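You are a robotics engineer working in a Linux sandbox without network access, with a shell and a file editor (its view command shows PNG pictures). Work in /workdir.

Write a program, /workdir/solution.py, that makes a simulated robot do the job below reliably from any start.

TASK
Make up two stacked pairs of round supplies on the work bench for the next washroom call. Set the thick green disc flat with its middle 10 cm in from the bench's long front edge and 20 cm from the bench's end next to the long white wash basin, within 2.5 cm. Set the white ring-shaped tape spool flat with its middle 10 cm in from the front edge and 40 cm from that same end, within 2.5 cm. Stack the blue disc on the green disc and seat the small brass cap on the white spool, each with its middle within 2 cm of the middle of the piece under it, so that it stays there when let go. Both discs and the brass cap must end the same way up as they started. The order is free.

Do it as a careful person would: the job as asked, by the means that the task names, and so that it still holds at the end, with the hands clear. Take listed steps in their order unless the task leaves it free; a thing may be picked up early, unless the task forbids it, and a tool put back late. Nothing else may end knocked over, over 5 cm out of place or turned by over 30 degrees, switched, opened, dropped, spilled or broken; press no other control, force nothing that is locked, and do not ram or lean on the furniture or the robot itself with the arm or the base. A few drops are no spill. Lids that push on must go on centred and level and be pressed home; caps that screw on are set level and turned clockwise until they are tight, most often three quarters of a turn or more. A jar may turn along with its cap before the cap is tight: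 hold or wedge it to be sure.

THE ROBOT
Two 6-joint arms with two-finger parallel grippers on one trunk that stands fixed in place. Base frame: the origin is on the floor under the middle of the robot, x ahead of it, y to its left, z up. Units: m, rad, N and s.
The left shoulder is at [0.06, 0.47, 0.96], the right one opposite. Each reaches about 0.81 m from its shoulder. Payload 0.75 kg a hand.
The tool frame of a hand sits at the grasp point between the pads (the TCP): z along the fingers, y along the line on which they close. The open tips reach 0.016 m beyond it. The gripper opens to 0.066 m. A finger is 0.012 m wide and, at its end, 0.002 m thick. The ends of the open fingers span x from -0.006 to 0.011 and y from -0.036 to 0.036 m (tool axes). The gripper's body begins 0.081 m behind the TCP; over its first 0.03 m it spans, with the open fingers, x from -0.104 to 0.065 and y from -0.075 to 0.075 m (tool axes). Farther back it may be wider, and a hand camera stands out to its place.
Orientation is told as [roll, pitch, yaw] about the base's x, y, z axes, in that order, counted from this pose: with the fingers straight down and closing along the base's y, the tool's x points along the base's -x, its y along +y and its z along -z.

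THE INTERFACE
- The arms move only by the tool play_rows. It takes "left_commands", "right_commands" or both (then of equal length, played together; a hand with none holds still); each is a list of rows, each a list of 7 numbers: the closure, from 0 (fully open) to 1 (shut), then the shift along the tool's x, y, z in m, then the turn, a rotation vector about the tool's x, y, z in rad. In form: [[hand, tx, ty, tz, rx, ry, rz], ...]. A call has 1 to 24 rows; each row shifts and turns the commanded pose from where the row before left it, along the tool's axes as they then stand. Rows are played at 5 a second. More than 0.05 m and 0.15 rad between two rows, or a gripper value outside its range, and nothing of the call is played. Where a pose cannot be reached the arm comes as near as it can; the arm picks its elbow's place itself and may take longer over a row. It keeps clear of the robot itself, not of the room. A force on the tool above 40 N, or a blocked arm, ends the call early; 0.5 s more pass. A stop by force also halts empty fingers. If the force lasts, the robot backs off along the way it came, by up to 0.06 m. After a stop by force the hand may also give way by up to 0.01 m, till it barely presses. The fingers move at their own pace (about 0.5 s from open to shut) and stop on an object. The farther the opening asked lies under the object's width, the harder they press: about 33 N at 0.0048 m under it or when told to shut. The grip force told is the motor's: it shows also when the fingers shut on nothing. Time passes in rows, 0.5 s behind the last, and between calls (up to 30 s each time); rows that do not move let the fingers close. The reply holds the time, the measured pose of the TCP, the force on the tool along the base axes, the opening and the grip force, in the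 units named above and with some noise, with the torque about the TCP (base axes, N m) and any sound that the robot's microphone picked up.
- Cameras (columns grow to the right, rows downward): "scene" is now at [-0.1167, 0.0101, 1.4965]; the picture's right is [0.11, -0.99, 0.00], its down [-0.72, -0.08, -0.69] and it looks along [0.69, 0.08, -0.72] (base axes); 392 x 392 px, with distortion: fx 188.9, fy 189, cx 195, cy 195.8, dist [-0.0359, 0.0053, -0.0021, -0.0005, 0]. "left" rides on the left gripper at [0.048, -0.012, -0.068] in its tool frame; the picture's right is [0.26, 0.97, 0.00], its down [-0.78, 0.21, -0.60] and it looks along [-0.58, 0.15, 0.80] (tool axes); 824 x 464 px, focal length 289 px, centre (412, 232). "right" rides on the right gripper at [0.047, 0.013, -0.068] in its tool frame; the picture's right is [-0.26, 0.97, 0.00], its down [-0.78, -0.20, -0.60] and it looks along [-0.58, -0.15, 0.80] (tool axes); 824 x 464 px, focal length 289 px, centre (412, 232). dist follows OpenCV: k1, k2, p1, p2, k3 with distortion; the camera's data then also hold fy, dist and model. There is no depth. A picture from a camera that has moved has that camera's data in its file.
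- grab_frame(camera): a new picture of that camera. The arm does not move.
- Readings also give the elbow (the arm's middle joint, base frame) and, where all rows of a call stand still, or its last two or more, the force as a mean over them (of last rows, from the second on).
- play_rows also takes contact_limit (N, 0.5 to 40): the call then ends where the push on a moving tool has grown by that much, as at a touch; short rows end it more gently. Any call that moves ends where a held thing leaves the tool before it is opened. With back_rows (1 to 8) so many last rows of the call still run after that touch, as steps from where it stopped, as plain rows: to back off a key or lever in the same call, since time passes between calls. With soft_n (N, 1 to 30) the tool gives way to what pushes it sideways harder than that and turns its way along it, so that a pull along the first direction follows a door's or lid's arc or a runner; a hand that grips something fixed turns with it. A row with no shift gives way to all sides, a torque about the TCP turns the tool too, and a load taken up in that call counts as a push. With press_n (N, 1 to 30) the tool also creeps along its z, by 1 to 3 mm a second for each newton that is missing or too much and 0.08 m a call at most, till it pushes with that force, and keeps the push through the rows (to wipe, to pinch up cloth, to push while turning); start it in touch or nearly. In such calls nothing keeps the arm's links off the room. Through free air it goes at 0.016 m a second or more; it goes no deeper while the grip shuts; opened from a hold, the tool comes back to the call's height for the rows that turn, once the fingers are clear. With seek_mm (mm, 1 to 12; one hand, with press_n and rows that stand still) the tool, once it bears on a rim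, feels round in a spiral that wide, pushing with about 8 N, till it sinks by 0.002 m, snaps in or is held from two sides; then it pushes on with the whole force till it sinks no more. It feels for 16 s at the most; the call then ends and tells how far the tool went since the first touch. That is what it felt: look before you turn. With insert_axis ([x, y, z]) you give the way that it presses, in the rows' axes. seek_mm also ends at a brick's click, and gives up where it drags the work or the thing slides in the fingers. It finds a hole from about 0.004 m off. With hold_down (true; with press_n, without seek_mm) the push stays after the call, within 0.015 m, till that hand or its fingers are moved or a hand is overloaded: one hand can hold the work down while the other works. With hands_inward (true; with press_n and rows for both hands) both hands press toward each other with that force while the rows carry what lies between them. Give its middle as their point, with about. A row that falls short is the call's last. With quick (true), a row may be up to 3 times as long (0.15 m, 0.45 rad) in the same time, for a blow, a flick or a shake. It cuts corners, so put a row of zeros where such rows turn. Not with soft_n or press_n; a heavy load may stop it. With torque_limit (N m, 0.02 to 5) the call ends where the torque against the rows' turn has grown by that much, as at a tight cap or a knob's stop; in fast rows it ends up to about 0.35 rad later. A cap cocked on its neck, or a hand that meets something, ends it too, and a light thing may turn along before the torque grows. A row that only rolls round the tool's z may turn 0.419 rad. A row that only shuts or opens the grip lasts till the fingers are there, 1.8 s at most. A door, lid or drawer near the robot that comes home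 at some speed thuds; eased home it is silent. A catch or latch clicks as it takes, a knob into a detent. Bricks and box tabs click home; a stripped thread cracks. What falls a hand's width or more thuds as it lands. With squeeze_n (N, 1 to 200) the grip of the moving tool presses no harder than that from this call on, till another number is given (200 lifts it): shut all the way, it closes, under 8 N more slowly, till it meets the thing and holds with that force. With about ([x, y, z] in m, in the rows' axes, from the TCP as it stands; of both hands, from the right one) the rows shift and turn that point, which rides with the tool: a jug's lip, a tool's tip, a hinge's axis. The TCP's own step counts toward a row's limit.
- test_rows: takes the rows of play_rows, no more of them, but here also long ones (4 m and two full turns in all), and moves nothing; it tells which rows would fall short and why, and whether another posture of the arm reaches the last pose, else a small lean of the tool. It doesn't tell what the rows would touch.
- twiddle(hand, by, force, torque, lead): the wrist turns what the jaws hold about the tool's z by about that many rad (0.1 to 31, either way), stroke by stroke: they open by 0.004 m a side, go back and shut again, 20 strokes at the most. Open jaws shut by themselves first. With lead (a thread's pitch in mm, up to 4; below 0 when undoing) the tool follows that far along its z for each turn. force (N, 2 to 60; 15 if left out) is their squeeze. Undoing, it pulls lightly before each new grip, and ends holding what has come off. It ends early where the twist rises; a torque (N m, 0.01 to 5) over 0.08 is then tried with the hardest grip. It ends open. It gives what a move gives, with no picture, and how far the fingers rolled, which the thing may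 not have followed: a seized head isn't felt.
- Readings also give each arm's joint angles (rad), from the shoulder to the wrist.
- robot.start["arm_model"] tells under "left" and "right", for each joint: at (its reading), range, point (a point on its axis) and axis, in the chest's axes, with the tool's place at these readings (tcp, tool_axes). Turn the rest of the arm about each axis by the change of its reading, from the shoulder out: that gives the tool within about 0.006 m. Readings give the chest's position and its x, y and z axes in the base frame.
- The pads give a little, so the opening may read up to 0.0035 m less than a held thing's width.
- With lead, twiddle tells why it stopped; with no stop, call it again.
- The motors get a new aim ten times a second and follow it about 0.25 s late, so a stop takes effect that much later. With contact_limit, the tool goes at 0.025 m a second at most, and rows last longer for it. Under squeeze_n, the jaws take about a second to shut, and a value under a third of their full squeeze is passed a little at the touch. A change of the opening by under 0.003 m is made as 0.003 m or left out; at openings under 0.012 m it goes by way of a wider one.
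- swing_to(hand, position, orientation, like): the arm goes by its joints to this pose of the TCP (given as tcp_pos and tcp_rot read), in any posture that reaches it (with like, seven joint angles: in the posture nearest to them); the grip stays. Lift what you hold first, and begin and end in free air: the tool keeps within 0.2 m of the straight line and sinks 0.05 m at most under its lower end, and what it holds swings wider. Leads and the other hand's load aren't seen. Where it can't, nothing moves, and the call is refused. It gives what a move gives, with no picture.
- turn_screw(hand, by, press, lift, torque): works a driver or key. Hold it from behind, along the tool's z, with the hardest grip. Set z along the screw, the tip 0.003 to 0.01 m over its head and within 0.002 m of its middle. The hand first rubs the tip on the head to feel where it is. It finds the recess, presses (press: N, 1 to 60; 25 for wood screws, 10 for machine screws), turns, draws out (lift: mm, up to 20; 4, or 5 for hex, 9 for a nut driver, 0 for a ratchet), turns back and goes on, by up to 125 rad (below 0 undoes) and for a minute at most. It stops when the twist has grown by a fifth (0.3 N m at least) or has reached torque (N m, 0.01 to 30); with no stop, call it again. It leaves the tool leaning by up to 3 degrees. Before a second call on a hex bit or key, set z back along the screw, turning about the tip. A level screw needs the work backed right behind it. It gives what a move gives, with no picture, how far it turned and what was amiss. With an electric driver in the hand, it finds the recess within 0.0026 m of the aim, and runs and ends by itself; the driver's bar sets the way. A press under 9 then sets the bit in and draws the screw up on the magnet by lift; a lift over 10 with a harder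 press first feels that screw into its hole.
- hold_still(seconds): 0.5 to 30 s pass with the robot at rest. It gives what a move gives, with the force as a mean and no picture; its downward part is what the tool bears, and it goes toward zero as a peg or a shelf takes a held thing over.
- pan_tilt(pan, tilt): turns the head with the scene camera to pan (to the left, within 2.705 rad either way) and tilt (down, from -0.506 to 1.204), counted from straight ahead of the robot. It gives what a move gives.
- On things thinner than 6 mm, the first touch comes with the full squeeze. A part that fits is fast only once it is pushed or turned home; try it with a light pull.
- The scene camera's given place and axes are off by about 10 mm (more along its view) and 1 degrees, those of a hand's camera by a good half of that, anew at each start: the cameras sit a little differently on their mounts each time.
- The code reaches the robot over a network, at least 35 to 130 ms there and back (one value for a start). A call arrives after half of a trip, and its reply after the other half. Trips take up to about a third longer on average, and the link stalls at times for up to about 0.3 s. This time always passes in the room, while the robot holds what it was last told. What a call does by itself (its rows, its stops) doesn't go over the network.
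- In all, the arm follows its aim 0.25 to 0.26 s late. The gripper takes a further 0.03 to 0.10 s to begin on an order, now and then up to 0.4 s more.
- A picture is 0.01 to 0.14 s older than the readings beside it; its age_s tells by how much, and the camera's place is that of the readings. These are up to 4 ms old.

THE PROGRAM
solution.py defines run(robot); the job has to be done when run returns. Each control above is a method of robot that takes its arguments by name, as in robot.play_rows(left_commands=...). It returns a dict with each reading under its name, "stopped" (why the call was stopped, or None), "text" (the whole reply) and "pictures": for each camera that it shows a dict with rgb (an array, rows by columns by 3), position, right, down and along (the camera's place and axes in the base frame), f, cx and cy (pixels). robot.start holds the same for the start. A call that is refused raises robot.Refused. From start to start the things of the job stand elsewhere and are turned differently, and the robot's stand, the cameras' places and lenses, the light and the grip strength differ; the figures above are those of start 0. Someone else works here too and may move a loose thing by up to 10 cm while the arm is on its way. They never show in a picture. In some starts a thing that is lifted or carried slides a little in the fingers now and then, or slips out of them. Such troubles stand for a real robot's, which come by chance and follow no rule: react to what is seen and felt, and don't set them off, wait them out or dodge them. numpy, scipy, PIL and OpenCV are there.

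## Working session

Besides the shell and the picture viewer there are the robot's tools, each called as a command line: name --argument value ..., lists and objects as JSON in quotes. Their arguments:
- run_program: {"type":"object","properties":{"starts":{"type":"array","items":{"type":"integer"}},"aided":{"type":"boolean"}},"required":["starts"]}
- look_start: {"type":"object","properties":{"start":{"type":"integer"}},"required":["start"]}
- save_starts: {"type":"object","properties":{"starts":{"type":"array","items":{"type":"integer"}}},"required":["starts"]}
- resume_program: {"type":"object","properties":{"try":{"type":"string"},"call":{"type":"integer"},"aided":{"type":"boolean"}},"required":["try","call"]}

Start 0 reads:
clock: 0.0
left_tcp_pos: [0.2779, 0.2202, 1.1413]
left_tcp_rot: [0.009, 0.009, -0.002]
left_wrist_force: [0.2, -1.2, 0.4]
left_wrist_torque: [-0.02, -0.03, -0.01]
left_opening: 0.0659
left_grasp_force: 0.0
left_joint angles: [0.853, -0.051, 0.0, 1.358, 0.002, 1.848, 0.85]
left_elbow: [0.0888, 0.4371, 1.2632]
right_tcp_pos: [0.3641, -0.6684, 1.0206]
right_tcp_rot: [0.019, 0.03, -0.002]
right_wrist_force: [0.5, -0.6, -0.5]
right_wrist_torque: [0.04, 0.02, 0.02]
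right_opening: 0.0659
right_grasp_force: 0.0
right_joint angles: [-0.578, 0.044, 0.0, 1.651, 0.0, 1.484, -0.578]
right_elbow: [0.1211, -0.5101, 1.2572]
chest position: [0.0, 0.0001, 0.96]
chest axes: [[1.0, -0.0004, 0.0], [0.0004, 1.0, 0.0], [0.0, 0.0, 1.0]]
head pan, tilt: [0.11, 0.806]
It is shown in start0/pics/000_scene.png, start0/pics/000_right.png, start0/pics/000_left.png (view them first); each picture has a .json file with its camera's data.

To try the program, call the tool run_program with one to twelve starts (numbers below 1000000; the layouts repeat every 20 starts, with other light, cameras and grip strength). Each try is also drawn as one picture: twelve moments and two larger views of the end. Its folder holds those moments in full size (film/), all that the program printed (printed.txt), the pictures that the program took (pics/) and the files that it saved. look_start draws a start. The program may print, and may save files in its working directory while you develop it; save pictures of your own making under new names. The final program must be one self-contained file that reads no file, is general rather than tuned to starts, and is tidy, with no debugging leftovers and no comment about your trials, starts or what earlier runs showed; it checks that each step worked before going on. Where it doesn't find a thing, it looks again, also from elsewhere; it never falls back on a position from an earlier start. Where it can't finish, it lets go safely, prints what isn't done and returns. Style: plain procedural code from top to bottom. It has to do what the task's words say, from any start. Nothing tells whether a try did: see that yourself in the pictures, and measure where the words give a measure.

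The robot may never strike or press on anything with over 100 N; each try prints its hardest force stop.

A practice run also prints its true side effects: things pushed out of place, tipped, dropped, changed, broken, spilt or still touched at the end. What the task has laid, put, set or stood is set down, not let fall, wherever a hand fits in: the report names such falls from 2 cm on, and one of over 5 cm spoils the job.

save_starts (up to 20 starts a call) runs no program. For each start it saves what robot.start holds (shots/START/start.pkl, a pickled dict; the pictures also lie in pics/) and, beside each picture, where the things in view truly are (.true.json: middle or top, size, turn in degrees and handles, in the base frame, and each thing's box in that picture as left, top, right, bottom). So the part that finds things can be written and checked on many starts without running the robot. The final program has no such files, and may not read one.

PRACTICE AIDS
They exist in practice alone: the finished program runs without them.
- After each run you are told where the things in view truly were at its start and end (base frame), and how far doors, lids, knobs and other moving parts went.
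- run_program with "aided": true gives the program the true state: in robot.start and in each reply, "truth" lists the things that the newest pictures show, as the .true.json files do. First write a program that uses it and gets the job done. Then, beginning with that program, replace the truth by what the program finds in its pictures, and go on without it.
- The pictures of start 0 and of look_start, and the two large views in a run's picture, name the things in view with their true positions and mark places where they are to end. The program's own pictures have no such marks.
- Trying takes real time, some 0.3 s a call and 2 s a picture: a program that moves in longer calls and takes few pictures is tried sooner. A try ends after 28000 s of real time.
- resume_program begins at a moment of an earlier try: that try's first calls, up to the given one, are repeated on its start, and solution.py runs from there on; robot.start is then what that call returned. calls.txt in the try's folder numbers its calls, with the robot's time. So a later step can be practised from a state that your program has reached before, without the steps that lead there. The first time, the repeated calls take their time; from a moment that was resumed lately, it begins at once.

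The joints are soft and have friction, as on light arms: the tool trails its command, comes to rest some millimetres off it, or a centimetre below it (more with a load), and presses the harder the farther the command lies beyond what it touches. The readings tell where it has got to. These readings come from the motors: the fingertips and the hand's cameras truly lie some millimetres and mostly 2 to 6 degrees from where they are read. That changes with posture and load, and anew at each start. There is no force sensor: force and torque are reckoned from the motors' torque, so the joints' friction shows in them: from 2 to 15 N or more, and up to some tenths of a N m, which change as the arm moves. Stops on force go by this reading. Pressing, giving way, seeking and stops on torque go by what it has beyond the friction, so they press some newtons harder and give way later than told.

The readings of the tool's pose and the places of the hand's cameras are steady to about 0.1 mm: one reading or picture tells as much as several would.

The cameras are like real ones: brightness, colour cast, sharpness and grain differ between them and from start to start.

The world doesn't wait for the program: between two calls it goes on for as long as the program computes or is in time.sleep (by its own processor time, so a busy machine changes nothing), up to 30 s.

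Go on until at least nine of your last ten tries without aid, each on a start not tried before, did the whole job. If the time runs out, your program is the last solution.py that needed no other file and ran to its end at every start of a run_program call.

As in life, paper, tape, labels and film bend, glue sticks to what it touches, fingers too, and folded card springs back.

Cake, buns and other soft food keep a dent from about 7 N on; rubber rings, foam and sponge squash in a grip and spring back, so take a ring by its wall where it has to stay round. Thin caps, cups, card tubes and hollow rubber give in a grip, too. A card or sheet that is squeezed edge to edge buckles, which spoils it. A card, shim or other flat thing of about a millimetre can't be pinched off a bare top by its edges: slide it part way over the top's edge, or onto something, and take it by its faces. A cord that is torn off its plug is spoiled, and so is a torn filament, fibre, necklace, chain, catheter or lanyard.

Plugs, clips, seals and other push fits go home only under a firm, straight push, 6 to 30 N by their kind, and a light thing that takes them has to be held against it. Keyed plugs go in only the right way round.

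```bash
cd /workdir; ls -laR . | head -50; for f in start0/pics/*.json; do echo $f; cat $f; echo; done; nproc; python3 -c "import cv2, scipy, numpy; print(cv2.__version__, scipy.__version__, numpy.__version__)"
```

```text
.:
total 16
drwxr-xr-x  4 agent agent 4096 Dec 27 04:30 .
drwxr-xr-x 22 root  root  4096 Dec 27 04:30 ..
drwxr-xr-x  2 agent agent 4096 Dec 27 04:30 pics
drwxr-xr-x  3 agent agent 4096 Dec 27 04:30 start0

./pics:
total 8
drwxr-xr-x 2 agent agent 4096 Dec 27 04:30 .
drwxr-xr-x 4 agent agent 4096 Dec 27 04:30 ..

./start0:
total 12
drwxr-xr-x 3 agent agent 4096 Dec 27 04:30 .
drwxr-xr-x 4 agent agent 4096 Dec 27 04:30 ..
drwxr-xr-x 2 agent agent 4096 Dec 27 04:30 pics

./start0/pics:
total 1216
drwxr-xr-x 2 agent agent   4096 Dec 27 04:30 .
drwxr-xr-x 3 agent agent   4096 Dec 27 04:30 ..
-rw-r--r-- 1 agent agent    196 Jan  1  1970 000_left.json
-rw-r--r-- 1 agent agent 566477 Jan  1  1970 000_left.png
-rw-r--r-- 1 agent agent    198 Jan  1  1970 000_right.json
-rw-r--r-- 1 agent agent 430068 Jan  1  1970 000_right.png
-rw-r--r-- 1 agent agent    279 Jan  1  1970 000_scene.json
-rw-r--r-- 1 agent agent 223161 Jan  1  1970 000_scene.png
start0/pics/000_left.json
{"position": [0.231, 0.2072, 1.2105], "right": [-0.254, 0.9672, 0.0098], "down": [0.7817, 0.1994, 0.5909], "along": [0.5696, 0.1578, -0.8066], "f": 288.6, "cx": 412.0, "cy": 232.0, "age_s": 0.029}
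start0/pics/000_right.json
{"position": [0.3181, -0.6586, 1.0896], "right": [0.2567, 0.9665, 0.0098], "down": [0.7933, -0.2166, 0.569], "along": [0.552, -0.1383, -0.8222], "f": 288.6, "cx": 412.0, "cy": 232.0, "age_s": 0.039}
start0/pics/000_scene.json
{"position": [-0.1167, 0.0101, 1.4965], "right": [0.1101, -0.9939, 0.0], "down": [-0.7171, -0.0794, -0.6925], "along": [0.6883, 0.0762, -0.7215], "f": 188.9, "cx": 195.0, "cy": 195.8, "fy": 189.0, "dist": [-0.0359, 0.0053, -0.0021, -0.0005, 0], "model": "radial", "age_s": 0.047}
2
4.12.0 1.16.1 2.3.5
```

View /workdir/start0/pics/000_scene.png

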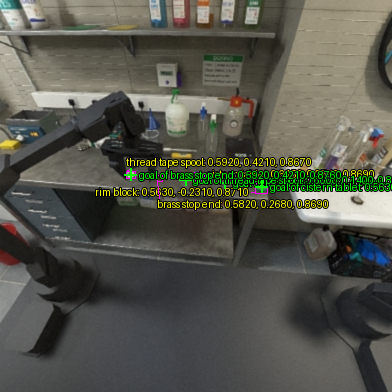

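View /workdir/start0/pics/000_right.png

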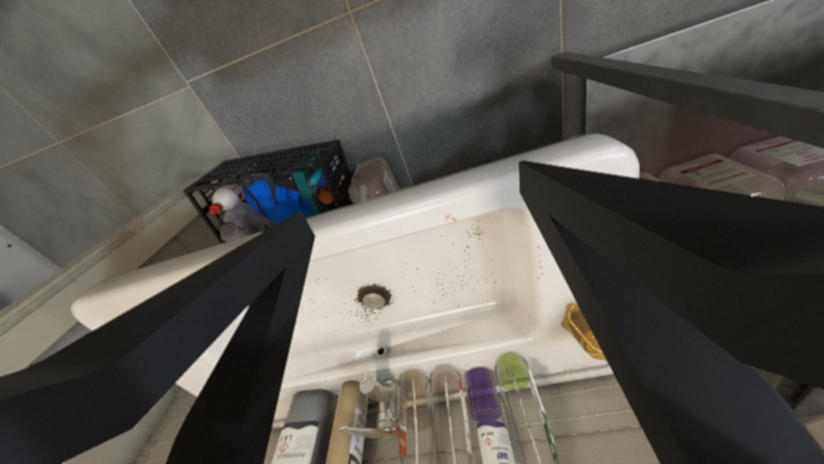

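View /workdir/start0/pics/000_left.png

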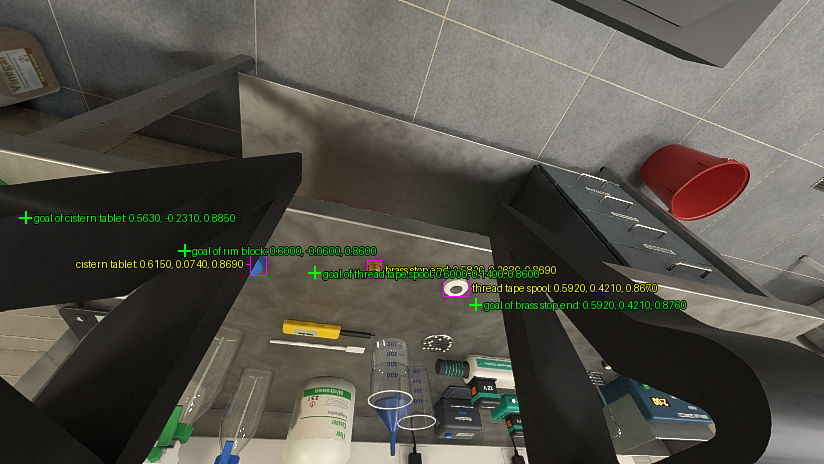

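save_starts --starts '[0,1,2,3,4,5,6,7,8,9,10,11,12,13,14,15,16,17,18,19]'

```text
shots/0: start.pkl, pics/000_scene.true.json, pics/000_right.true.json, pics/000_left.true.json
shots/1: start.pkl, pics/000_scene.true.json, pics/000_right.true.json, pics/000_left.true.json
shots/2: start.pkl, pics/000_scene.true.json, pics/000_right.true.json, pics/000_left.true.json
shots/3: start.pkl, pics/000_scene.true.json, pics/000_right.true.json, pics/000_left.true.json
shots/4: start.pkl, pics/000_scene.true.json, pics/000_right.true.json, pics/000_left.true.json
shots/5: start.pkl, pics/000_scene.true.json, pics/000_right.true.json, pics/000_left.true.json
shots/6: start.pkl, pics/000_scene.true.json, pics/000_right.true.json, pics/000_left.true.json
shots/7: start.pkl, pics/000_scene.true.json, pics/000_right.true.json, pics/000_left.true.json
shots/8: start.pkl, pics/000_scene.true.json, pics/000_right.true.json, pics/000_left.true.json
shots/9: start.pkl, pics/000_scene.true.json, pics/000_right.true.json, pics/000_left.true.json
shots/10: start.pkl, pics/000_scene.true.json, pics/000_right.true.json, pics/000_left.true.json
shots/11: start.pkl, pics/000_scene.true.json, pics/000_right.true.json, pics/000_left.true.json
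shots/12: start.pkl, pics/000_scene.true.json, pics/000_right.true.json, pics/000_left.true.json
shots/13: start.pkl, pics/000_scene.true.json, pics/000_right.true.json, pics/000_left.true.json
shots/14: start.pkl, pics/000_scene.true.json, pics/000_right.true.json, pics/000_left.true.json
shots/15: start.pkl, pics/000_scene.true.json, pics/000_right.true.json, pics/000_left.true.json
shots/16: start.pkl, pics/000_scene.true.json, pics/000_right.true.json, pics/000_left.true.json
shots/17: start.pkl, pics/000_scene.true.json, pics/000_right.true.json, pics/000_left.true.json
shots/18: start.pkl, pics/000_scene.true.json, pics/000_right.true.json, pics/000_left.true.json
shots/19: start.pkl, pics/000_scene.true.json, pics/000_right.true.json, pics/000_left.true.json
```

```bash
cd /workdir; ls -R shots/0; cat shots/0/pics/*.true.json; python3 -c "
import pickle,numpy as np
s=pickle.load(open('shots/0/start.pkl','rb'))
for k,v in s.items():
    if k=='pictures':
        for c,p in v.items():
            print(c,{a:(b.shape if a=='rgb' else b) for a,b in p.items()})
    else: print(k,repr(v))
"
```

```text
shots/0:
pics
start.pkl

shots/0/pics:
000_left.json
000_left.png
000_left.true.json
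000_right.json
000_right.png
000_right.true.json
000_scene.json
000_scene.png
000_scene.true.json
{"time_s": 0.0, "things": [{"name": "rim block", "centre": [0.563, -0.231, 0.871], "size": [0.052, 0.052, 0.022], "yaw": 148.0, "tilt": 0, "foot_top_z": [0.86, 0.882]}, {"name": "thread tape spool", "centre": [0.592, 0.421, 0.867], "size": [0.044, 0.044, 0.015], "yaw": -105.0, "tilt": 0, "foot_top_z": [0.86, 0.875], "box": [443, 276, 468, 296]}, {"name": "cistern tablet", "centre": [0.615, 0.074, 0.869], "size": [0.044, 0.044, 0.018], "yaw": 67.0, "tilt": 0, "foot_top_z": [0.86, 0.878], "box": [250, 254, 266, 275]}, {"name": "brass stop end", "centre": [0.582, 0.268, 0.869], "size": [0.023, 0.026, 0.019], "yaw": 98.0, "tilt": 0, "foot_top_z": [0.86, 0.879], "box": [367, 260, 381, 278]}]}{"time_s": 0.0, "things": [{"name": "rim block", "centre": [0.563, -0.231, 0.871], "size": [0.052, 0.052, 0.022], "yaw": 148.0, "tilt": 0, "foot_top_z": [0.86, 0.882]}, {"name": "thread tape spool", "centre": [0.592, 0.421, 0.867], "size": [0.044, 0.044, 0.015], "yaw": -105.0, "tilt": 0, "foot_top_z": [0.86, 0.875]}, {"name": "cistern tablet", "centre": [0.615, 0.074, 0.869], "size": [0.044, 0.044, 0.018], "yaw": 67.0, "tilt": 0, "foot_top_z": [0.86, 0.878]}, {"name": "brass stop end", "centre": [0.582, 0.268, 0.869], "size": [0.023, 0.026, 0.019], "yaw": 98.0, "tilt": 0, "foot_top_z": [0.86, 0.879]}]}{"time_s": 0.0, "things": [{"name": "rim block", "centre": [0.563, -0.231, 0.871], "size": [0.052, 0.052, 0.022], "yaw": 148.0, "tilt": 0, "foot_top_z": [0.86, 0.882], "box": [255, 183, 267, 193]}, {"name": "thread tape spool", "centre": [0.592, 0.421, 0.867], "size": [0.044, 0.044, 0.015], "yaw": -105.0, "tilt": 0, "foot_top_z": [0.86, 0.875], "box": [126, 171, 135, 178]}, {"name": "cistern tablet",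 "centre": [0.615, 0.074, 0.869], "size": [0.044, 0.044, 0.018], "yaw": 67.0, "tilt": 0, "foot_top_z": [0.86, 0.878], "box": [194, 172, 203, 180]}, {"name": "brass stop end", "centre": [0.582, 0.268, 0.869], "size": [0.023, 0.026, 0.019], "yaw": 98.0, "tilt": 0, "foot_top_z": [0.86, 0.879], "box": [157, 175, 162, 181]}]}stopped None
text 'clock: 0.0\nleft_tcp_pos: [0.2779, 0.2202, 1.1413]\nleft_tcp_rot: [0.009, 0.009, -0.002]\nleft_wrist_force: [0.2, -1.2, 0.4]\nleft_wrist_torque: [-0.02, -0.03, -0.01]\nleft_opening: 0.0659\nleft_grasp_force: 0.0\nleft_joint angles: [0.853, -0.051, 0.0, 1.358, 0.002, 1.848, 0.85]\nleft_elbow: [0.0888, 0.4371, 1.2632]\nright_tcp_pos: [0.3641, -0.6684, 1.0206]\nright_tcp_rot: [0.019, 0.03, -0.002]\nright_wrist_force: [0.5, -0.6, -0.5]\nright_wrist_torque: [0.04, 0.02, 0.02]\nright_opening: 0.0659\nright_grasp_force: 0.0\nright_joint angles: [-0.578, 0.044, 0.0, 1.651, 0.0, 1.484, -0.578]\nright_elbow: [0.1211, -0.5101, 1.2572]\nchest position: [0.0, 0.0001, 0.96]\nchest axes: [[1.0, -0.0004, 0.0], [0.0004, 1.0, 0.0], [0.0, 0.0, 1.0]]\nhead pan, tilt: [0.11, 0.806]'
clock 0.0
left_tcp_pos [0.2779, 0.2202, 1.1413]
left_tcp_rot [0.009, 0.009, -0.002]
left_wrist_force [0.2, -1.2, 0.4]
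left_wrist_torque [-0.02, -0.03, -0.01]
left_opening 0.0659
left_grasp_force 0.0
left_joint angles [0.853, -0.051, 0.0, 1.358, 0.002, 1.848, 0.85]
left_elbow [0.0888, 0.4371, 1.2632]
right_tcp_pos [0.3641, -0.6684, 1.0206]
right_tcp_rot [0.019, 0.03, -0.002]
right_wrist_force [0.5, -0.6, -0.5]
right_wrist_torque [0.04, 0.02, 0.02]
right_opening 0.0659
right_grasp_force 0.0
right_joint angles [-0.578, 0.044, 0.0, 1.651, 0.0, 1.484, -0.578]
right_elbow [0.1211, -0.5101, 1.2572]
chest position [0.0, 0.0001, 0.96]
chest axes [[1.0, -0.0004, 0.0], [0.0004, 1.0, 0.0], [0.0, 0.0, 1.0]]
head pan, tilt [0.11, 0.806]
scene {'position': array([-0.1167,  0.0101,  1.4965]), 'right': array([ 0.1101, -0.9939,  0.    ]), 'down': array([-0.7171, -0.0794, -0.6925]), 'along': array([ 0.6883,  0.0762, -0.7215]), 'f': 188.9, 'cx': 195.0, 'cy': 195.8, 'fy': 189.0, 'dist': array([-0.0359,  0.0053, -0.0021, -0.0005,  0.    ]), 'model': 'radial', 'age_s': 0.047, 'rgb': (392, 392, 3)}
right {'position': array([ 0.3181, -0.6586,  1.0896]), 'right': array([0.2567, 0.9665, 0.0098]), 'down': array([ 0.7933, -0.2166,  0.569 ]), 'along': array([ 0.552 , -0.1383, -0.8222]), 'f': 288.6, 'cx': 412.0, 'cy': 232.0, 'age_s': 0.039, 'rgb': (464, 824, 3)}
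left {'position': array([0.231 , 0.2072, 1.2105]), 'right': array([-0.254 ,  0.9672,  0.0098]), 'down': array([0.7817, 0.1994, 0.5909]), 'along': array([ 0.5696,  0.1578, -0.8066]), 'f': 288.6, 'cx': 412.0, 'cy': 232.0, 'age_s': 0.029, 'rgb': (464, 824, 3)}
arm_model {'left': {'at': [0.85329, -0.05114, 0.0, 1.35734, 0.00157, 1.84743, 0.85085], 'range': [[-3.05433, 3.05433], [-1.81514, 1.22173], [0.0, 0.0], [0.03491, 3.10669], [-3.05433, 3.05433], [-1.8326, 2.19911], [-3.05433, 3.05433]], 'point': [[0.06, 0.47, -0.048], [0.06, 0.47, 0.0], [0.06, 0.47, 0.0], [0.089, 0.4368, 0.3027], [0.2159, 0.2913, 0.355], [0.2794, 0.2186, 0.3811], [0.2785, 0.2194, 0.2764]], 'axis': [[0.0, 0.0, -1.0], [0.7535, 0.6575, 0.0], [0.0, 0.0, 0.0], [0.7535, 0.6575, 0.0], [-0.6346, 0.7272, -0.2615], [0.7537, 0.6572, -0.0014], [0.009, -0.0082, 0.9999]], 'slides': [False, False, False, False, False, False, False], 'tcp': [0.2777, 0.2202, 0.1814], 'tool_axes': [[-1.0, 0.0021, 0.0083], [0.0022, 1.0, 0.0082], [-0.0082, 0.0082, -0.9999]]}, 'right': {'at': [-0.57735, 0.04328, 0.0, 1.65091, -0.0007, 1.48318, -0.57718], 'range': [[-3.05433, 3.05433], [-1.81514, 1.22173], [0.0, 0.0], [0.03491, 3.10669], [-3.05433, 3.05433], [-1.8326, 2.19911], [-3.05433, 3.05433]], 'point': [[0.06, -0.47, -0.0481], [0.06, -0.47, 0.0], [0.06, -0.47, 0.0], [0.1207, -0.5095, 0.2971], [0.287, -0.6179, 0.2726], [0.3702, -0.672, 0.2603], [0.367, -0.6701, 0.1556]], 'axis': [[0.0, 0.0, 1.0], [0.5458, 0.8379, 0.0], [0.0, 0.0, 0.0], [0.5458, 0.8379, 0.0], [0.8316, -0.5416, -0.123], [0.5457, 0.838, -0.0006], [-0.0302, 0.0189, -0.9994]], 'slides': [False, False, False, False, False, False, False], 'tcp': [0.3642, -0.6683, 0.0606], 'tool_axes': [[-0.9996, 0.0005, 0.0294], [0.0011, 0.9998, 0.0189], [-0.0294, 0.0189, -0.9994]]}}
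```

```bash
cd /workdir; python3 -c "
import pickle,numpy as np,json,cv2
ims=[]
for i in range(20):
    s=pickle.load(open(f'shots/{i}/start.pkl','rb'))
    t=json.load(open(f'shots/{i}/pics/000_scene.true.json'))
    print(i, s['left_tcp_pos'], s['right_tcp_pos'], s['head pan, tilt'], s['chest position'], s['chest axes'][0], s['pictures']['scene']['rgb'].shape, s['pictures']['scene']['f'],s['pictures']['left']['f'],s['pictures']['left']['rgb'].shape)
    for th in t['things']: print('    ',th['name'],th['centre'],th['size'],th['yaw'],th.get('box'))
    ims.append(cv2.resize(s['pictures']['scene']['rgb'],(392,392))[:,:,::-1])
for k in range(2):
  cv2.imwrite(f'pics/m{k}.png',np.vstack([np.hstack(ims[k*10+j*5:k*10+j*5+5]) for j in range(2)]))
"
```

```text
0 [0.2779, 0.2202, 1.1413] [0.3641, -0.6684, 1.0206] [0.11, 0.806] [0.0, 0.0001, 0.96] [1.0, -0.0004, 0.0] (392, 392, 3) 188.9 288.6 (464, 824, 3)
     rim block [0.563, -0.231, 0.871] [0.052, 0.052, 0.022] 148.0 [255, 183, 267, 193]
     thread tape spool [0.592, 0.421, 0.867] [0.044, 0.044, 0.015] -105.0 [126, 171, 135, 178]
     cistern tablet [0.615, 0.074, 0.869] [0.044, 0.044, 0.018] 67.0 [194, 172, 203, 180]
     brass stop end [0.582, 0.268, 0.869] [0.023, 0.026, 0.019] 98.0 [157, 175, 162, 181]
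1 [0.2629, 0.1228, 1.0895] [0.3478, -0.6915, 1.0215] [0.045, 0.541] [0.0001, -0.0, 0.96] [1.0, 0.0, 0.0] (392, 392, 3) 195.5 288.6 (464, 824, 3)
     rim block [0.635, -0.219, 0.871] [0.052, 0.052, 0.022] 86.0 [240, 228, 251, 238]
     thread tape spool [0.578, 0.376, 0.867] [0.044, 0.044, 0.015] -173.0 [115, 235, 121, 243]
     cistern tablet [0.603, -0.042, 0.869] [0.044, 0.044, 0.018] -118.0 [204, 233, 213, 241]
     brass stop end [0.603, 0.239, 0.869] [0.023, 0.026, 0.019] 93.0 None
2 [0.2752, 0.0914, 1.0847] [0.299, -0.7433, 1.0201] [-0.147, 0.606] [0.0, 0.0, 0.9599] [1.0, 0.0, 0.0] (392, 392, 3) 182.2 288.6 (464, 824, 3)
     rim block [0.653, -0.339, 0.871] [0.052, 0.052, 0.022] -1.0 [225, 206, 234, 215]
     thread tape spool [0.581, 0.205, 0.867] [0.044, 0.044, 0.015] 88.0 None
     cistern tablet [0.53, -0.207, 0.869] [0.044, 0.044, 0.018] 130.0 [207, 224, 216, 232]
     brass stop end [0.552, 0.092, 0.869] [0.023, 0.026, 0.019] 133.0 None
3 [0.3402, 0.2437, 1.088] [0.3657, -0.6658, 1.0182] [0.129, 0.906] [-0.0001, -0.0001, 0.96] [1.0, -0.0004, 0.0] (392, 392, 3) 202.3 288.6 (464, 824, 3)
     rim block [0.645, -0.182, 0.871] [0.052, 0.052, 0.022] 100.0 [247, 146, 259, 156]
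     thread tape spool [0.553, 0.407, 0.867] [0.044, 0.044, 0.015] 73.0 [121, 147, 131, 155]
     cistern tablet [0.6, 0.073, 0.869] [0.044, 0.044, 0.018] 162.0 [193, 147, 203, 156]
     brass stop end [0.549, 0.272, 0.869] [0.023, 0.026, 0.019] -47.0 [151, 151, 157, 157]
4 [0.3569, 0.2182, 1.0331] [0.3512, -0.0449, 1.0311] [0.136, 0.691] [0.0002, -0.0, 0.9599] [1.0, -0.0004, 0.0] (392, 392, 3) 172.7 288.6 (464, 824, 3)
     rim block [0.53, -0.173, 0.871] [0.052, 0.052, 0.022] -141.0 [244, 210, 255, 220]
     thread tape spool [0.563, 0.418, 0.867] [0.044, 0.044, 0.015] 44.0 [134, 197, 139, 204]
     cistern tablet [0.617, 0.024, 0.869] [0.044, 0.044, 0.018] -22.0 None
     brass stop end [0.583, 0.311, 0.869] [0.023, 0.026, 0.019] 19.0 None
     hygiene swab [0.76, -0.143, 0.865] [0.01, 0.01, 0.145] 180.0 None
5 [0.3244, 0.1423, 1.0333] [0.3433, -0.6995, 1.0744] [0.094, 0.817] [-0.0, 0.0, 0.9599] [1.0, -0.0004, 0.0] (392, 392, 3) 193.0 288.6 (464, 824, 3)
     rim block [0.687, -0.15, 0.871] [0.052, 0.052, 0.022] 150.0 [234, 166, 244, 175]Traceback (most recent call last):
  File "<string>", line 8, in <module>
    for th in t['things']: print('    ',th['name'],th['centre'],th['size'],th['yaw'],th.get('box'))
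                                                   ~~^^^^^^^^^^
KeyError: 'centre'
```

View /workdir/pics/m0.png

```text
The path /workdir/pics/m0.png does not exist. Please provide a valid path.
```

View /workdir/pics/m1.png

```text
The path /workdir/pics/m1.png does not exist. Please provide a valid path.
```

```bash
cd /workdir; python3 -c "
import pickle,numpy as np,json,cv2
ims=[]
for i in range(20):
    s=pickle.load(open(f'shots/{i}/start.pkl','rb'))
    t=json.load(open(f'shots/{i}/pics/000_scene.true.json'))
    print(i, s['left_tcp_pos'], s['right_tcp_pos'], s['head pan, tilt'],  s['pictures']['scene']['f'])
    for th in t['things']: 
        if 'centre' in th: print('    ',th['name'],th['centre'],th['size'],th['yaw'],th.get('box'))
        else: print('    ',th)
    ims.append(cv2.resize(s['pictures']['scene']['rgb'],(392,392))[:,:,::-1])
for k in range(2):
  cv2.imwrite(f'pics/m{k}.png',np.vstack([np.hstack(ims[k*10+j*5:k*10+j*5+5]) for j in range(2)]))
"
```

```text
0 [0.2779, 0.2202, 1.1413] [0.3641, -0.6684, 1.0206] [0.11, 0.806] 188.9
     rim block [0.563, -0.231, 0.871] [0.052, 0.052, 0.022] 148.0 [255, 183, 267, 193]
     thread tape spool [0.592, 0.421, 0.867] [0.044, 0.044, 0.015] -105.0 [126, 171, 135, 178]
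     cistern tablet [0.615, 0.074, 0.869] [0.044, 0.044, 0.018] 67.0 [194, 172, 203, 180]
     brass stop end [0.582, 0.268, 0.869] [0.023, 0.026, 0.019] 98.0 [157, 175, 162, 181]
1 [0.2629, 0.1228, 1.0895] [0.3478, -0.6915, 1.0215] [0.045, 0.541] 195.5
     rim block [0.635, -0.219, 0.871] [0.052, 0.052, 0.022] 86.0 [240, 228, 251, 238]
     thread tape spool [0.578, 0.376, 0.867] [0.044, 0.044, 0.015] -173.0 [115, 235, 121, 243]
     cistern tablet [0.603, -0.042, 0.869] [0.044, 0.044, 0.018] -118.0 [204, 233, 213, 241]
     brass stop end [0.603, 0.239, 0.869] [0.023, 0.026, 0.019] 93.0 None
2 [0.2752, 0.0914, 1.0847] [0.299, -0.7433, 1.0201] [-0.147, 0.606] 182.2
     rim block [0.653, -0.339, 0.871] [0.052, 0.052, 0.022] -1.0 [225, 206, 234, 215]
     thread tape spool [0.581, 0.205, 0.867] [0.044, 0.044, 0.015] 88.0 None
     cistern tablet [0.53, -0.207, 0.869] [0.044, 0.044, 0.018] 130.0 [207, 224, 216, 232]
     brass stop end [0.552, 0.092, 0.869] [0.023, 0.026, 0.019] 133.0 None
3 [0.3402, 0.2437, 1.088] [0.3657, -0.6658, 1.0182] [0.129, 0.906] 202.3
     rim block [0.645, -0.182, 0.871] [0.052, 0.052, 0.022] 100.0 [247, 146, 259, 156]
     thread tape spool [0.553, 0.407, 0.867] [0.044, 0.044, 0.015] 73.0 [121, 147, 131, 155]
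     cistern tablet [0.6, 0.073, 0.869] [0.044, 0.044, 0.018] 162.0 [193, 147, 203, 156]
     brass stop end [0.549, 0.272, 0.869] [0.023, 0.026, 0.019] -47.0 [151, 151, 157, 157]
4 [0.3569, 0.2182, 1.0331] [0.3512, -0.0449, 1.0311] [0.136, 0.691] 172.7
     rim block [0.53, -0.173, 0.871] [0.052, 0.052, 0.022] -141.0 [244, 210, 255, 220]
     thread tape spool [0.563, 0.418, 0.867] [0.044, 0.044, 0.015] 44.0 [134, 197, 139, 204]
     cistern tablet [0.617, 0.024, 0.869] [0.044, 0.044, 0.018] -22.0 None
     brass stop end [0.583, 0.311, 0.869] [0.023, 0.026, 0.019] 19.0 None
     hygiene swab [0.76, -0.143, 0.865] [0.01, 0.01, 0.145] 180.0 None
5 [0.3244, 0.1423, 1.0333] [0.3433, -0.6995, 1.0744] [0.094, 0.817] 193.0
     rim block [0.687, -0.15, 0.871] [0.052, 0.052, 0.022] 150.0 [234, 166, 244, 175]
     {'name': 'work bench', 'top': [0.877, 0.5, 0.86], 'size': [1.58, 0.72], 'yaw': -90.0}
     thread tape spool [0.584, 0.247, 0.867] [0.044, 0.044, 0.015] 134.0 None
     cistern tablet [0.53, 0.001, 0.869] [0.044, 0.044, 0.018] 7.0 [204, 185, 214, 194]
     brass stop end [0.565, 0.164, 0.869] [0.023, 0.026, 0.019] 52.0 None
6 [0.3442, 0.2375, 1.0613] [0.3594, -0.6757, 1.0196] [0.209, 0.597] 186.9
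     rim block [0.651, -0.147, 0.871] [0.052, 0.052, 0.022] 32.0 [257, 219, 269, 229]
     thread tape spool [0.572, 0.341, 0.867] [0.044, 0.044, 0.015] 94.0 [162, 217, 171, 224]
     cistern tablet [0.535, 0.161, 0.869] [0.044, 0.044, 0.018] -39.0 [194, 226, 203, 235]
     brass stop end [0.55, 0.276, 0.869] [0.023, 0.026, 0.019] -30.0 None
7 [0.3199, 0.1526, 1.0333] [0.3427, -0.7002, 1.0726] [0.096, 0.709] 167.7
     rim block [0.58, -0.254, 0.871] [0.052, 0.052, 0.022] -157.0 [253, 204, 263, 213]
     {'name': 'work bench', 'top': [0.877, 0.5, 0.86], 'size': [1.58, 0.72], 'yaw': -90.0}
     thread tape spool [0.615, 0.332, 0.867] [0.044, 0.044, 0.015] 7.0 None
     cistern tablet [0.528, 0.009, 0.869] [0.044, 0.044, 0.018] 130.0 [205, 207, 214, 215]
     brass stop end [0.587, 0.157, 0.869] [0.023, 0.026, 0.019] -101.0 None
8 [0.3146, 0.1626, 1.1017] [0.3394, -0.704, 1.0585] [0.096, 0.66] 179.9
     rim block [0.646, -0.194, 0.871] [0.052, 0.052, 0.022] 2.0 [242, 201, 251, 210]
     thread tape spool [0.583, 0.262, 0.867] [0.044, 0.044, 0.015] 116.0 [158, 205, 165, 212]
     cistern tablet [0.66, -0.005, 0.869] [0.044, 0.044, 0.018] 18.0 [208, 198, 216, 205]
     brass stop end [0.568, 0.144, 0.869] [0.023, 0.026, 0.019] 99.0 None
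9 [0.3146, 0.1613, 1.0809] [0.3448, -0.6966, 1.0403] [0.206, 0.777] 183.8
     rim block [0.602, -0.168, 0.871] [0.052, 0.052, 0.022] 151.0 [257, 184, 268, 195]
     thread tape spool [0.562, 0.294, 0.867] [0.044, 0.044, 0.015] 74.0 None
     cistern tablet [0.664, 0.03, 0.869] [0.044, 0.044, 0.018] 115.0 [220, 174, 228, 181]
     brass stop end [0.56, 0.229, 0.869] [0.023, 0.026, 0.019] -51.0 None
10 [0.3384, 0.1052, 1.0328] [0.3128, -0.1662, 1.1102] [-0.087, 0.607] 158.8
     rim block [0.629, -0.309, 0.871] [0.052, 0.052, 0.022] 49.0 None
     thread tape spool [0.553, 0.171, 0.867] [0.044, 0.044, 0.015] -110.0 [154, 221, 162, 227]
     cistern tablet [0.639, -0.082, 0.869] [0.044, 0.044, 0.018] -32.0 [197, 208, 204, 214]
     brass stop end [0.564, 0.099, 0.869] [0.023, 0.026, 0.019] 154.0 None
11 [0.37, 0.2783, 1.102] [0.3643, -0.6683, 1.0233] [0.066, 0.681] 184.8
     rim block [0.536, -0.174, 0.871] [0.052, 0.052, 0.022] 99.0 [234, 214, 245, 224]
     thread tape spool [0.577, 0.373, 0.867] [0.044, 0.044, 0.015] -62.0 [128, 206, 137, 213]
     cistern tablet [0.678, 0.056, 0.869] [0.044, 0.044, 0.018] -30.0 [191, 196, 198, 203]
     brass stop end [0.57, 0.28, 0.869] [0.023, 0.026, 0.019] -168.0 None
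12 [0.303, 0.1832, 1.1115] [0.3445, -0.6949, 1.0192] [0.145, 0.824] 209.8
     rim block [0.533, -0.206, 0.871] [0.052, 0.052, 0.022] -1.0 [263, 183, 276, 195]
     thread tape spool [0.557, 0.353, 0.867] [0.044, 0.044, 0.015] 170.0 [134, 168, 144, 177]
     cistern tablet [0.601, -0.048, 0.869] [0.044, 0.044, 0.018] -175.0 [226, 170, 236, 179]
     brass stop end [0.574, 0.202, 0.869] [0.023, 0.026, 0.019] 150.0 [171, 170, 177, 176]
13 [0.325, 0.1414, 1.0332] [0.3498, -0.6904, 1.0632] [0.143, 0.684] 190.7
     rim block [0.6, -0.166, 0.871] [0.052, 0.052, 0.022] -58.0 [245, 204, 257, 213]
     thread tape spool [0.569, 0.253, 0.867] [0.044, 0.044, 0.015] -80.0 None
     cistern tablet [0.549, 0.029, 0.869] [0.044, 0.044, 0.018] 106.0 [206, 208, 215, 217]
     brass stop end [0.552, 0.14, 0.869] [0.023, 0.026, 0.019] 177.0 None
14 [0.331, 0.1254, 1.0327] [0.3173, -0.1571, 1.033] [0.113, 0.527] 166.7
     rim block [0.65, -0.179, 0.871] [0.052, 0.052, 0.022] -117.0 [242, 226, 251, 231]
     thread tape spool [0.543, 0.266, 0.867] [0.044, 0.044, 0.015] -92.0 None
     cistern tablet [0.575, -0.022, 0.869] [0.044, 0.044, 0.018] 70.0 [216, 233, 224, 241]
     brass stop end [0.533, 0.189, 0.869] [0.023, 0.026, 0.019] 64.0 None
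15 [0.304, 0.1808, 1.0946] [0.346, -0.6937, 1.0187] [-0.01, 0.829] 200.5
     rim block [0.558, -0.205, 0.871] [0.052, 0.052, 0.022] 71.0 [231, 176, 243, 187]
     thread tape spool [0.551, 0.333, 0.867] [0.044, 0.044, 0.015] -134.0 [117, 178, 124, 186]
     cistern tablet [0.57, 0.02, 0.869] [0.044, 0.044, 0.018] 166.0 [183, 175, 192, 184]
     brass stop end [0.545, 0.166, 0.869] [0.023, 0.026, 0.019] 8.0 [152, 180, 158, 186]
16 [0.3263, 0.1383, 1.0563] [0.3139, -0.1648, 1.0953] [-0.204, 0.845] 168.8
     rim block [0.559, -0.25, 0.871] [0.052, 0.052, 0.022] 174.0 [205, 168, 215, 177]
     thread tape spool [0.552, 0.2, 0.867] [0.044, 0.044, 0.015] -98.0 [121, 181, 130, 189]
     cistern tablet [0.531, -0.028, 0.869] [0.044, 0.044, 0.018] -109.0 [166, 177, 175, 185]
     brass stop end [0.556, 0.146, 0.869] [0.023, 0.026, 0.019] -52.0 None
17 [0.3236, 0.1431, 1.0326] [0.3338, -0.7109, 1.0715] [0.049, 0.66] 187.8
     rim block [0.642, -0.261, 0.871] [0.052, 0.052, 0.022] -16.0 [250, 203, 261, 212]
     thread tape spool [0.552, 0.288, 0.867] [0.044, 0.044, 0.015] 4.0 None
     cistern tablet [0.656, -0.046, 0.869] [0.044, 0.044, 0.018] 90.0 [209, 201, 218, 209]
     brass stop end [0.546, 0.135, 0.869] [0.023, 0.026, 0.019] -114.0 None
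18 [0.366, 0.2023, 1.0338] [0.3635, -0.6692, 1.0185] [-0.021, 0.536] 164.9
     rim block [0.645, -0.162, 0.871] [0.052, 0.052, 0.022] 168.0 [216, 220, 225, 228]
     thread tape spool [0.569, 0.359, 0.867] [0.044, 0.044, 0.015] 153.0 None
     cistern tablet [0.613, 0.056, 0.869] [0.044, 0.044, 0.018] -5.0 [179, 224, 186, 232]
     brass stop end [0.542, 0.271, 0.869] [0.023, 0.026, 0.019] 133.0 None
     strength tester pen [0.782, 0.222, 0.869] [0.184, 0.032, 0.018] -90.0 [146, 209, 173, 213]
19 [0.3243, 0.1425, 1.033] [0.3469, -0.6944, 1.0648] [0.101, 0.878] 207.7
     rim block [0.533, -0.165, 0.871] [0.052, 0.052, 0.022] 35.0 [241, 170, 254, 182]
     {'name': 'work bench', 'top': [0.877, 0.5, 0.86], 'size': [1.58, 0.72], 'yaw': -90.0}
     thread tape spool [0.535, 0.321, 0.867] [0.044, 0.044, 0.015] 113.0 [131, 163, 139, 172]
     cistern tablet [0.524, -0.062, 0.869] [0.044, 0.044, 0.018] 119.0 [218, 171, 229, 180]
     brass stop end [0.55, 0.21, 0.869] [0.023, 0.026, 0.019] 100.0 None
```

View /workdir/pics/m0.png

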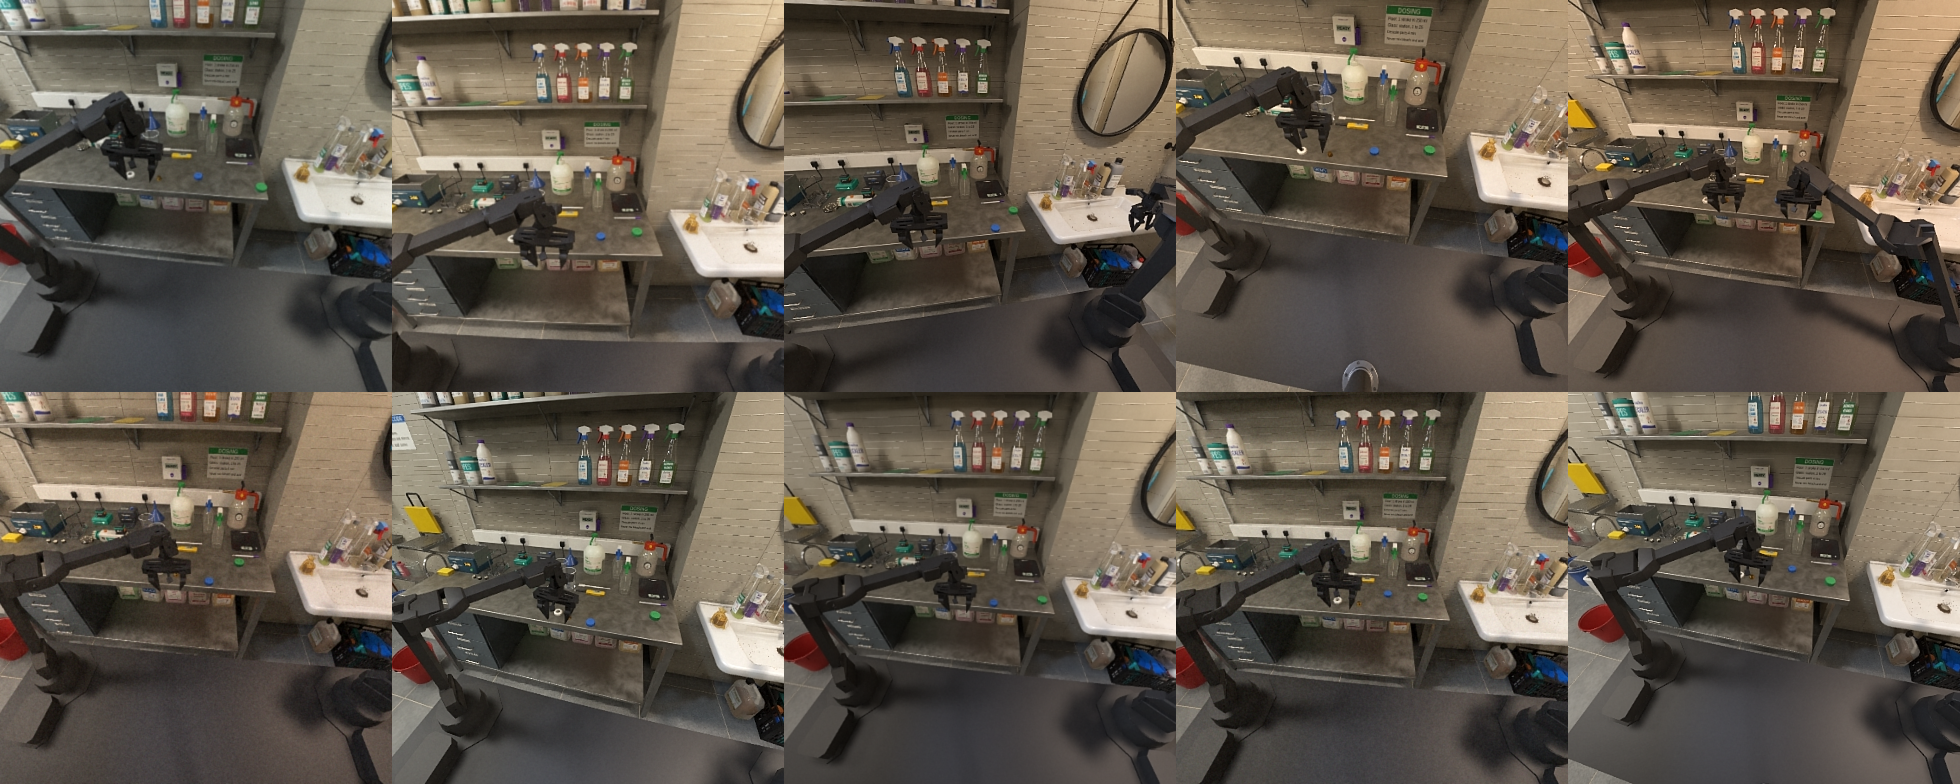

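View /workdir/pics/m1.png

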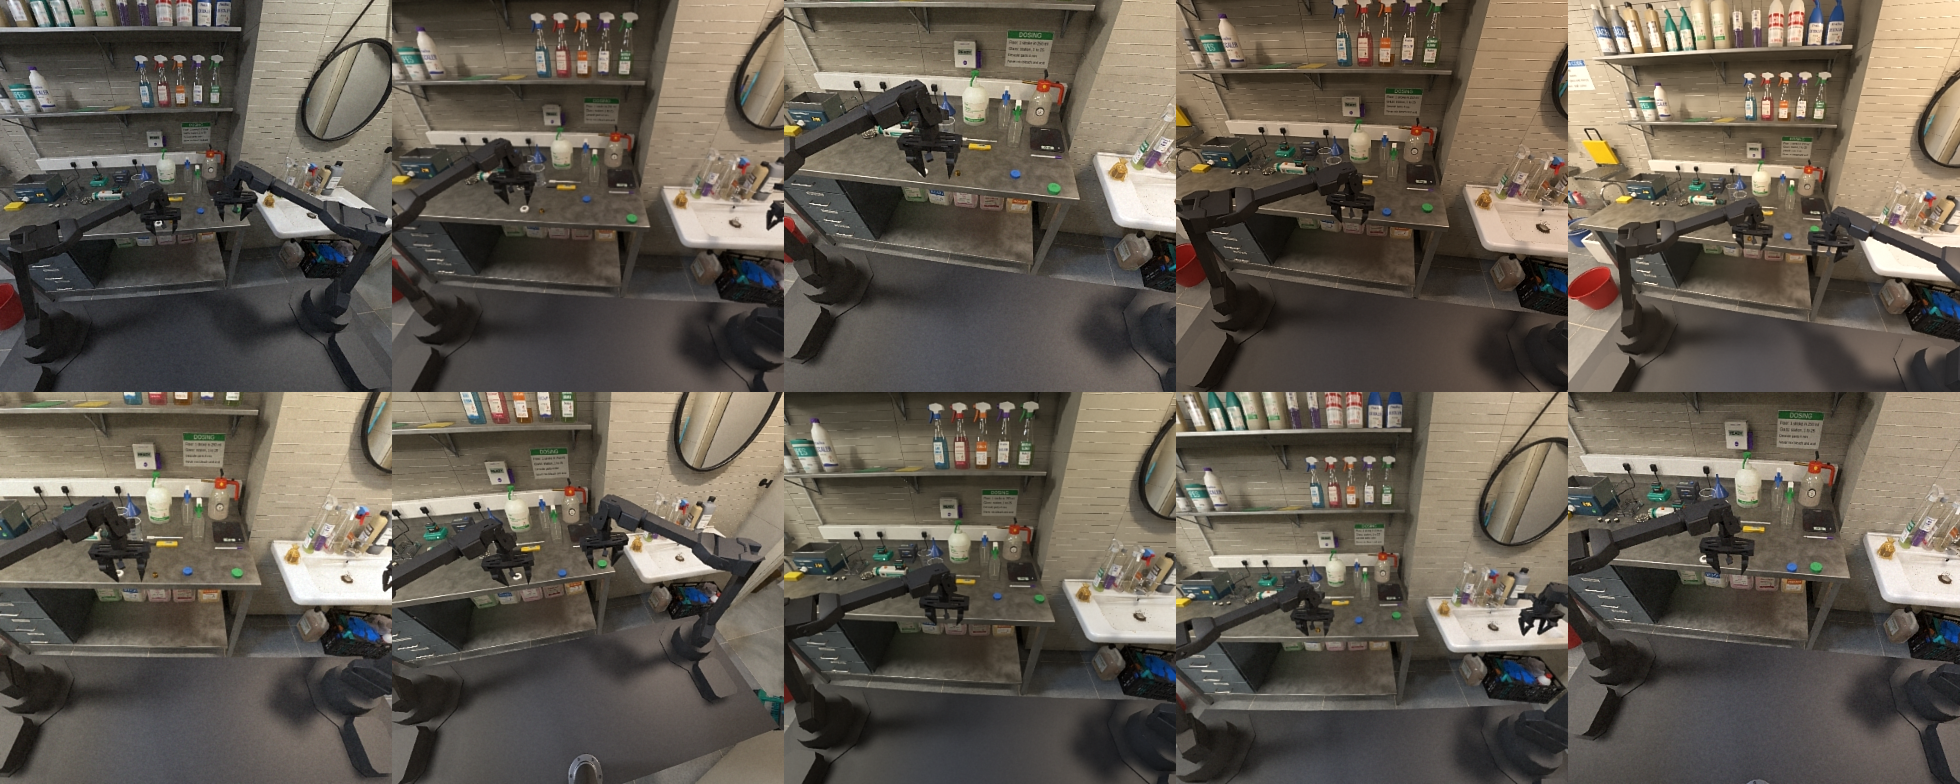

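```bash
cd /workdir; python3 -c "
import pickle,numpy as np,json,cv2
ims=[]
for i in range(20):
    s=pickle.load(open(f'shots/{i}/start.pkl','rb'))
    ims.append(s['pictures']['left']['rgb'][:,:,::-1])
    for c in ['left','right','scene']:
        t=json.load(open(f'shots/{i}/pics/000_{c}.true.json'))
        for th in t['things']:
            if 'centre' not in th or th['name'] not in ('rim block','thread tape spool','cistern tablet','brass stop end'): print(i,c,th)
cv2.imwrite('pics/l0.png',np.vstack([np.hstack(ims[j*2:j*2+2]) for j in range(3)]))
s=pickle.load(open(f'shots/3/start.pkl','rb'))
cv2.imwrite('pics/s3.png',cv2.resize(s['pictures']['scene']['rgb'][:260,:,::-1],None,fx=4,fy=4,interpolation=cv2.INTER_CUBIC))
"
```

```text
4 left {'name': 'hygiene swab', 'centre': [0.76, -0.143, 0.865], 'size': [0.01, 0.01, 0.145], 'yaw': 180.0, 'tilt': 89, 'foot_top_z': [0.858, 0.871]}
4 right {'name': 'hygiene swab', 'centre': [0.76, -0.143, 0.865], 'size': [0.01, 0.01, 0.145], 'yaw': 180.0, 'tilt': 89, 'foot_top_z': [0.858, 0.871], 'box': [396, 359, 483, 371]}
4 scene {'name': 'hygiene swab', 'centre': [0.76, -0.143, 0.865], 'size': [0.01, 0.01, 0.145], 'yaw': 180.0, 'tilt': 89, 'foot_top_z': [0.858, 0.871]}
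5 left {'name': 'work bench', 'top': [0.877, 0.5, 0.86], 'size': [1.58, 0.72], 'yaw': -90.0}
5 right {'name': 'work bench', 'top': [0.877, 0.5, 0.86], 'size': [1.58, 0.72], 'yaw': -90.0}
5 scene {'name': 'work bench', 'top': [0.877, 0.5, 0.86], 'size': [1.58, 0.72], 'yaw': -90.0}
7 left {'name': 'work bench', 'top': [0.877, 0.5, 0.86], 'size': [1.58, 0.72], 'yaw': -90.0}
7 right {'name': 'work bench', 'top': [0.877, 0.5, 0.86], 'size': [1.58, 0.72], 'yaw': -90.0}
7 scene {'name': 'work bench', 'top': [0.877, 0.5, 0.86], 'size': [1.58, 0.72], 'yaw': -90.0}
18 left {'name': 'strength tester pen', 'centre': [0.782, 0.222, 0.869], 'size': [0.184, 0.032, 0.018], 'yaw': -90.0, 'tilt': 0, 'foot_top_z': [0.86, 0.878], 'box': [306, 348, 420, 373]}
18 right {'name': 'strength tester pen', 'centre': [0.782, 0.222, 0.869], 'size': [0.184, 0.032, 0.018], 'yaw': -90.0, 'tilt': 0, 'foot_top_z': [0.86, 0.878]}
18 scene {'name': 'strength tester pen', 'centre': [0.782, 0.222, 0.869], 'size': [0.184, 0.032, 0.018], 'yaw': -90.0, 'tilt': 0, 'foot_top_z': [0.86, 0.878], 'box': [146, 209, 173, 213]}
19 left {'name': 'work bench', 'top': [0.877, 0.5, 0.86], 'size': [1.58, 0.72], 'yaw': -90.0}
19 right {'name': 'work bench', 'top': [0.877, 0.5, 0.86], 'size': [1.58, 0.72], 'yaw': -90.0}
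19 scene {'name': 'work bench', 'top': [0.877, 0.5, 0.86], 'size': [1.58, 0.72], 'yaw': -90.0}
```

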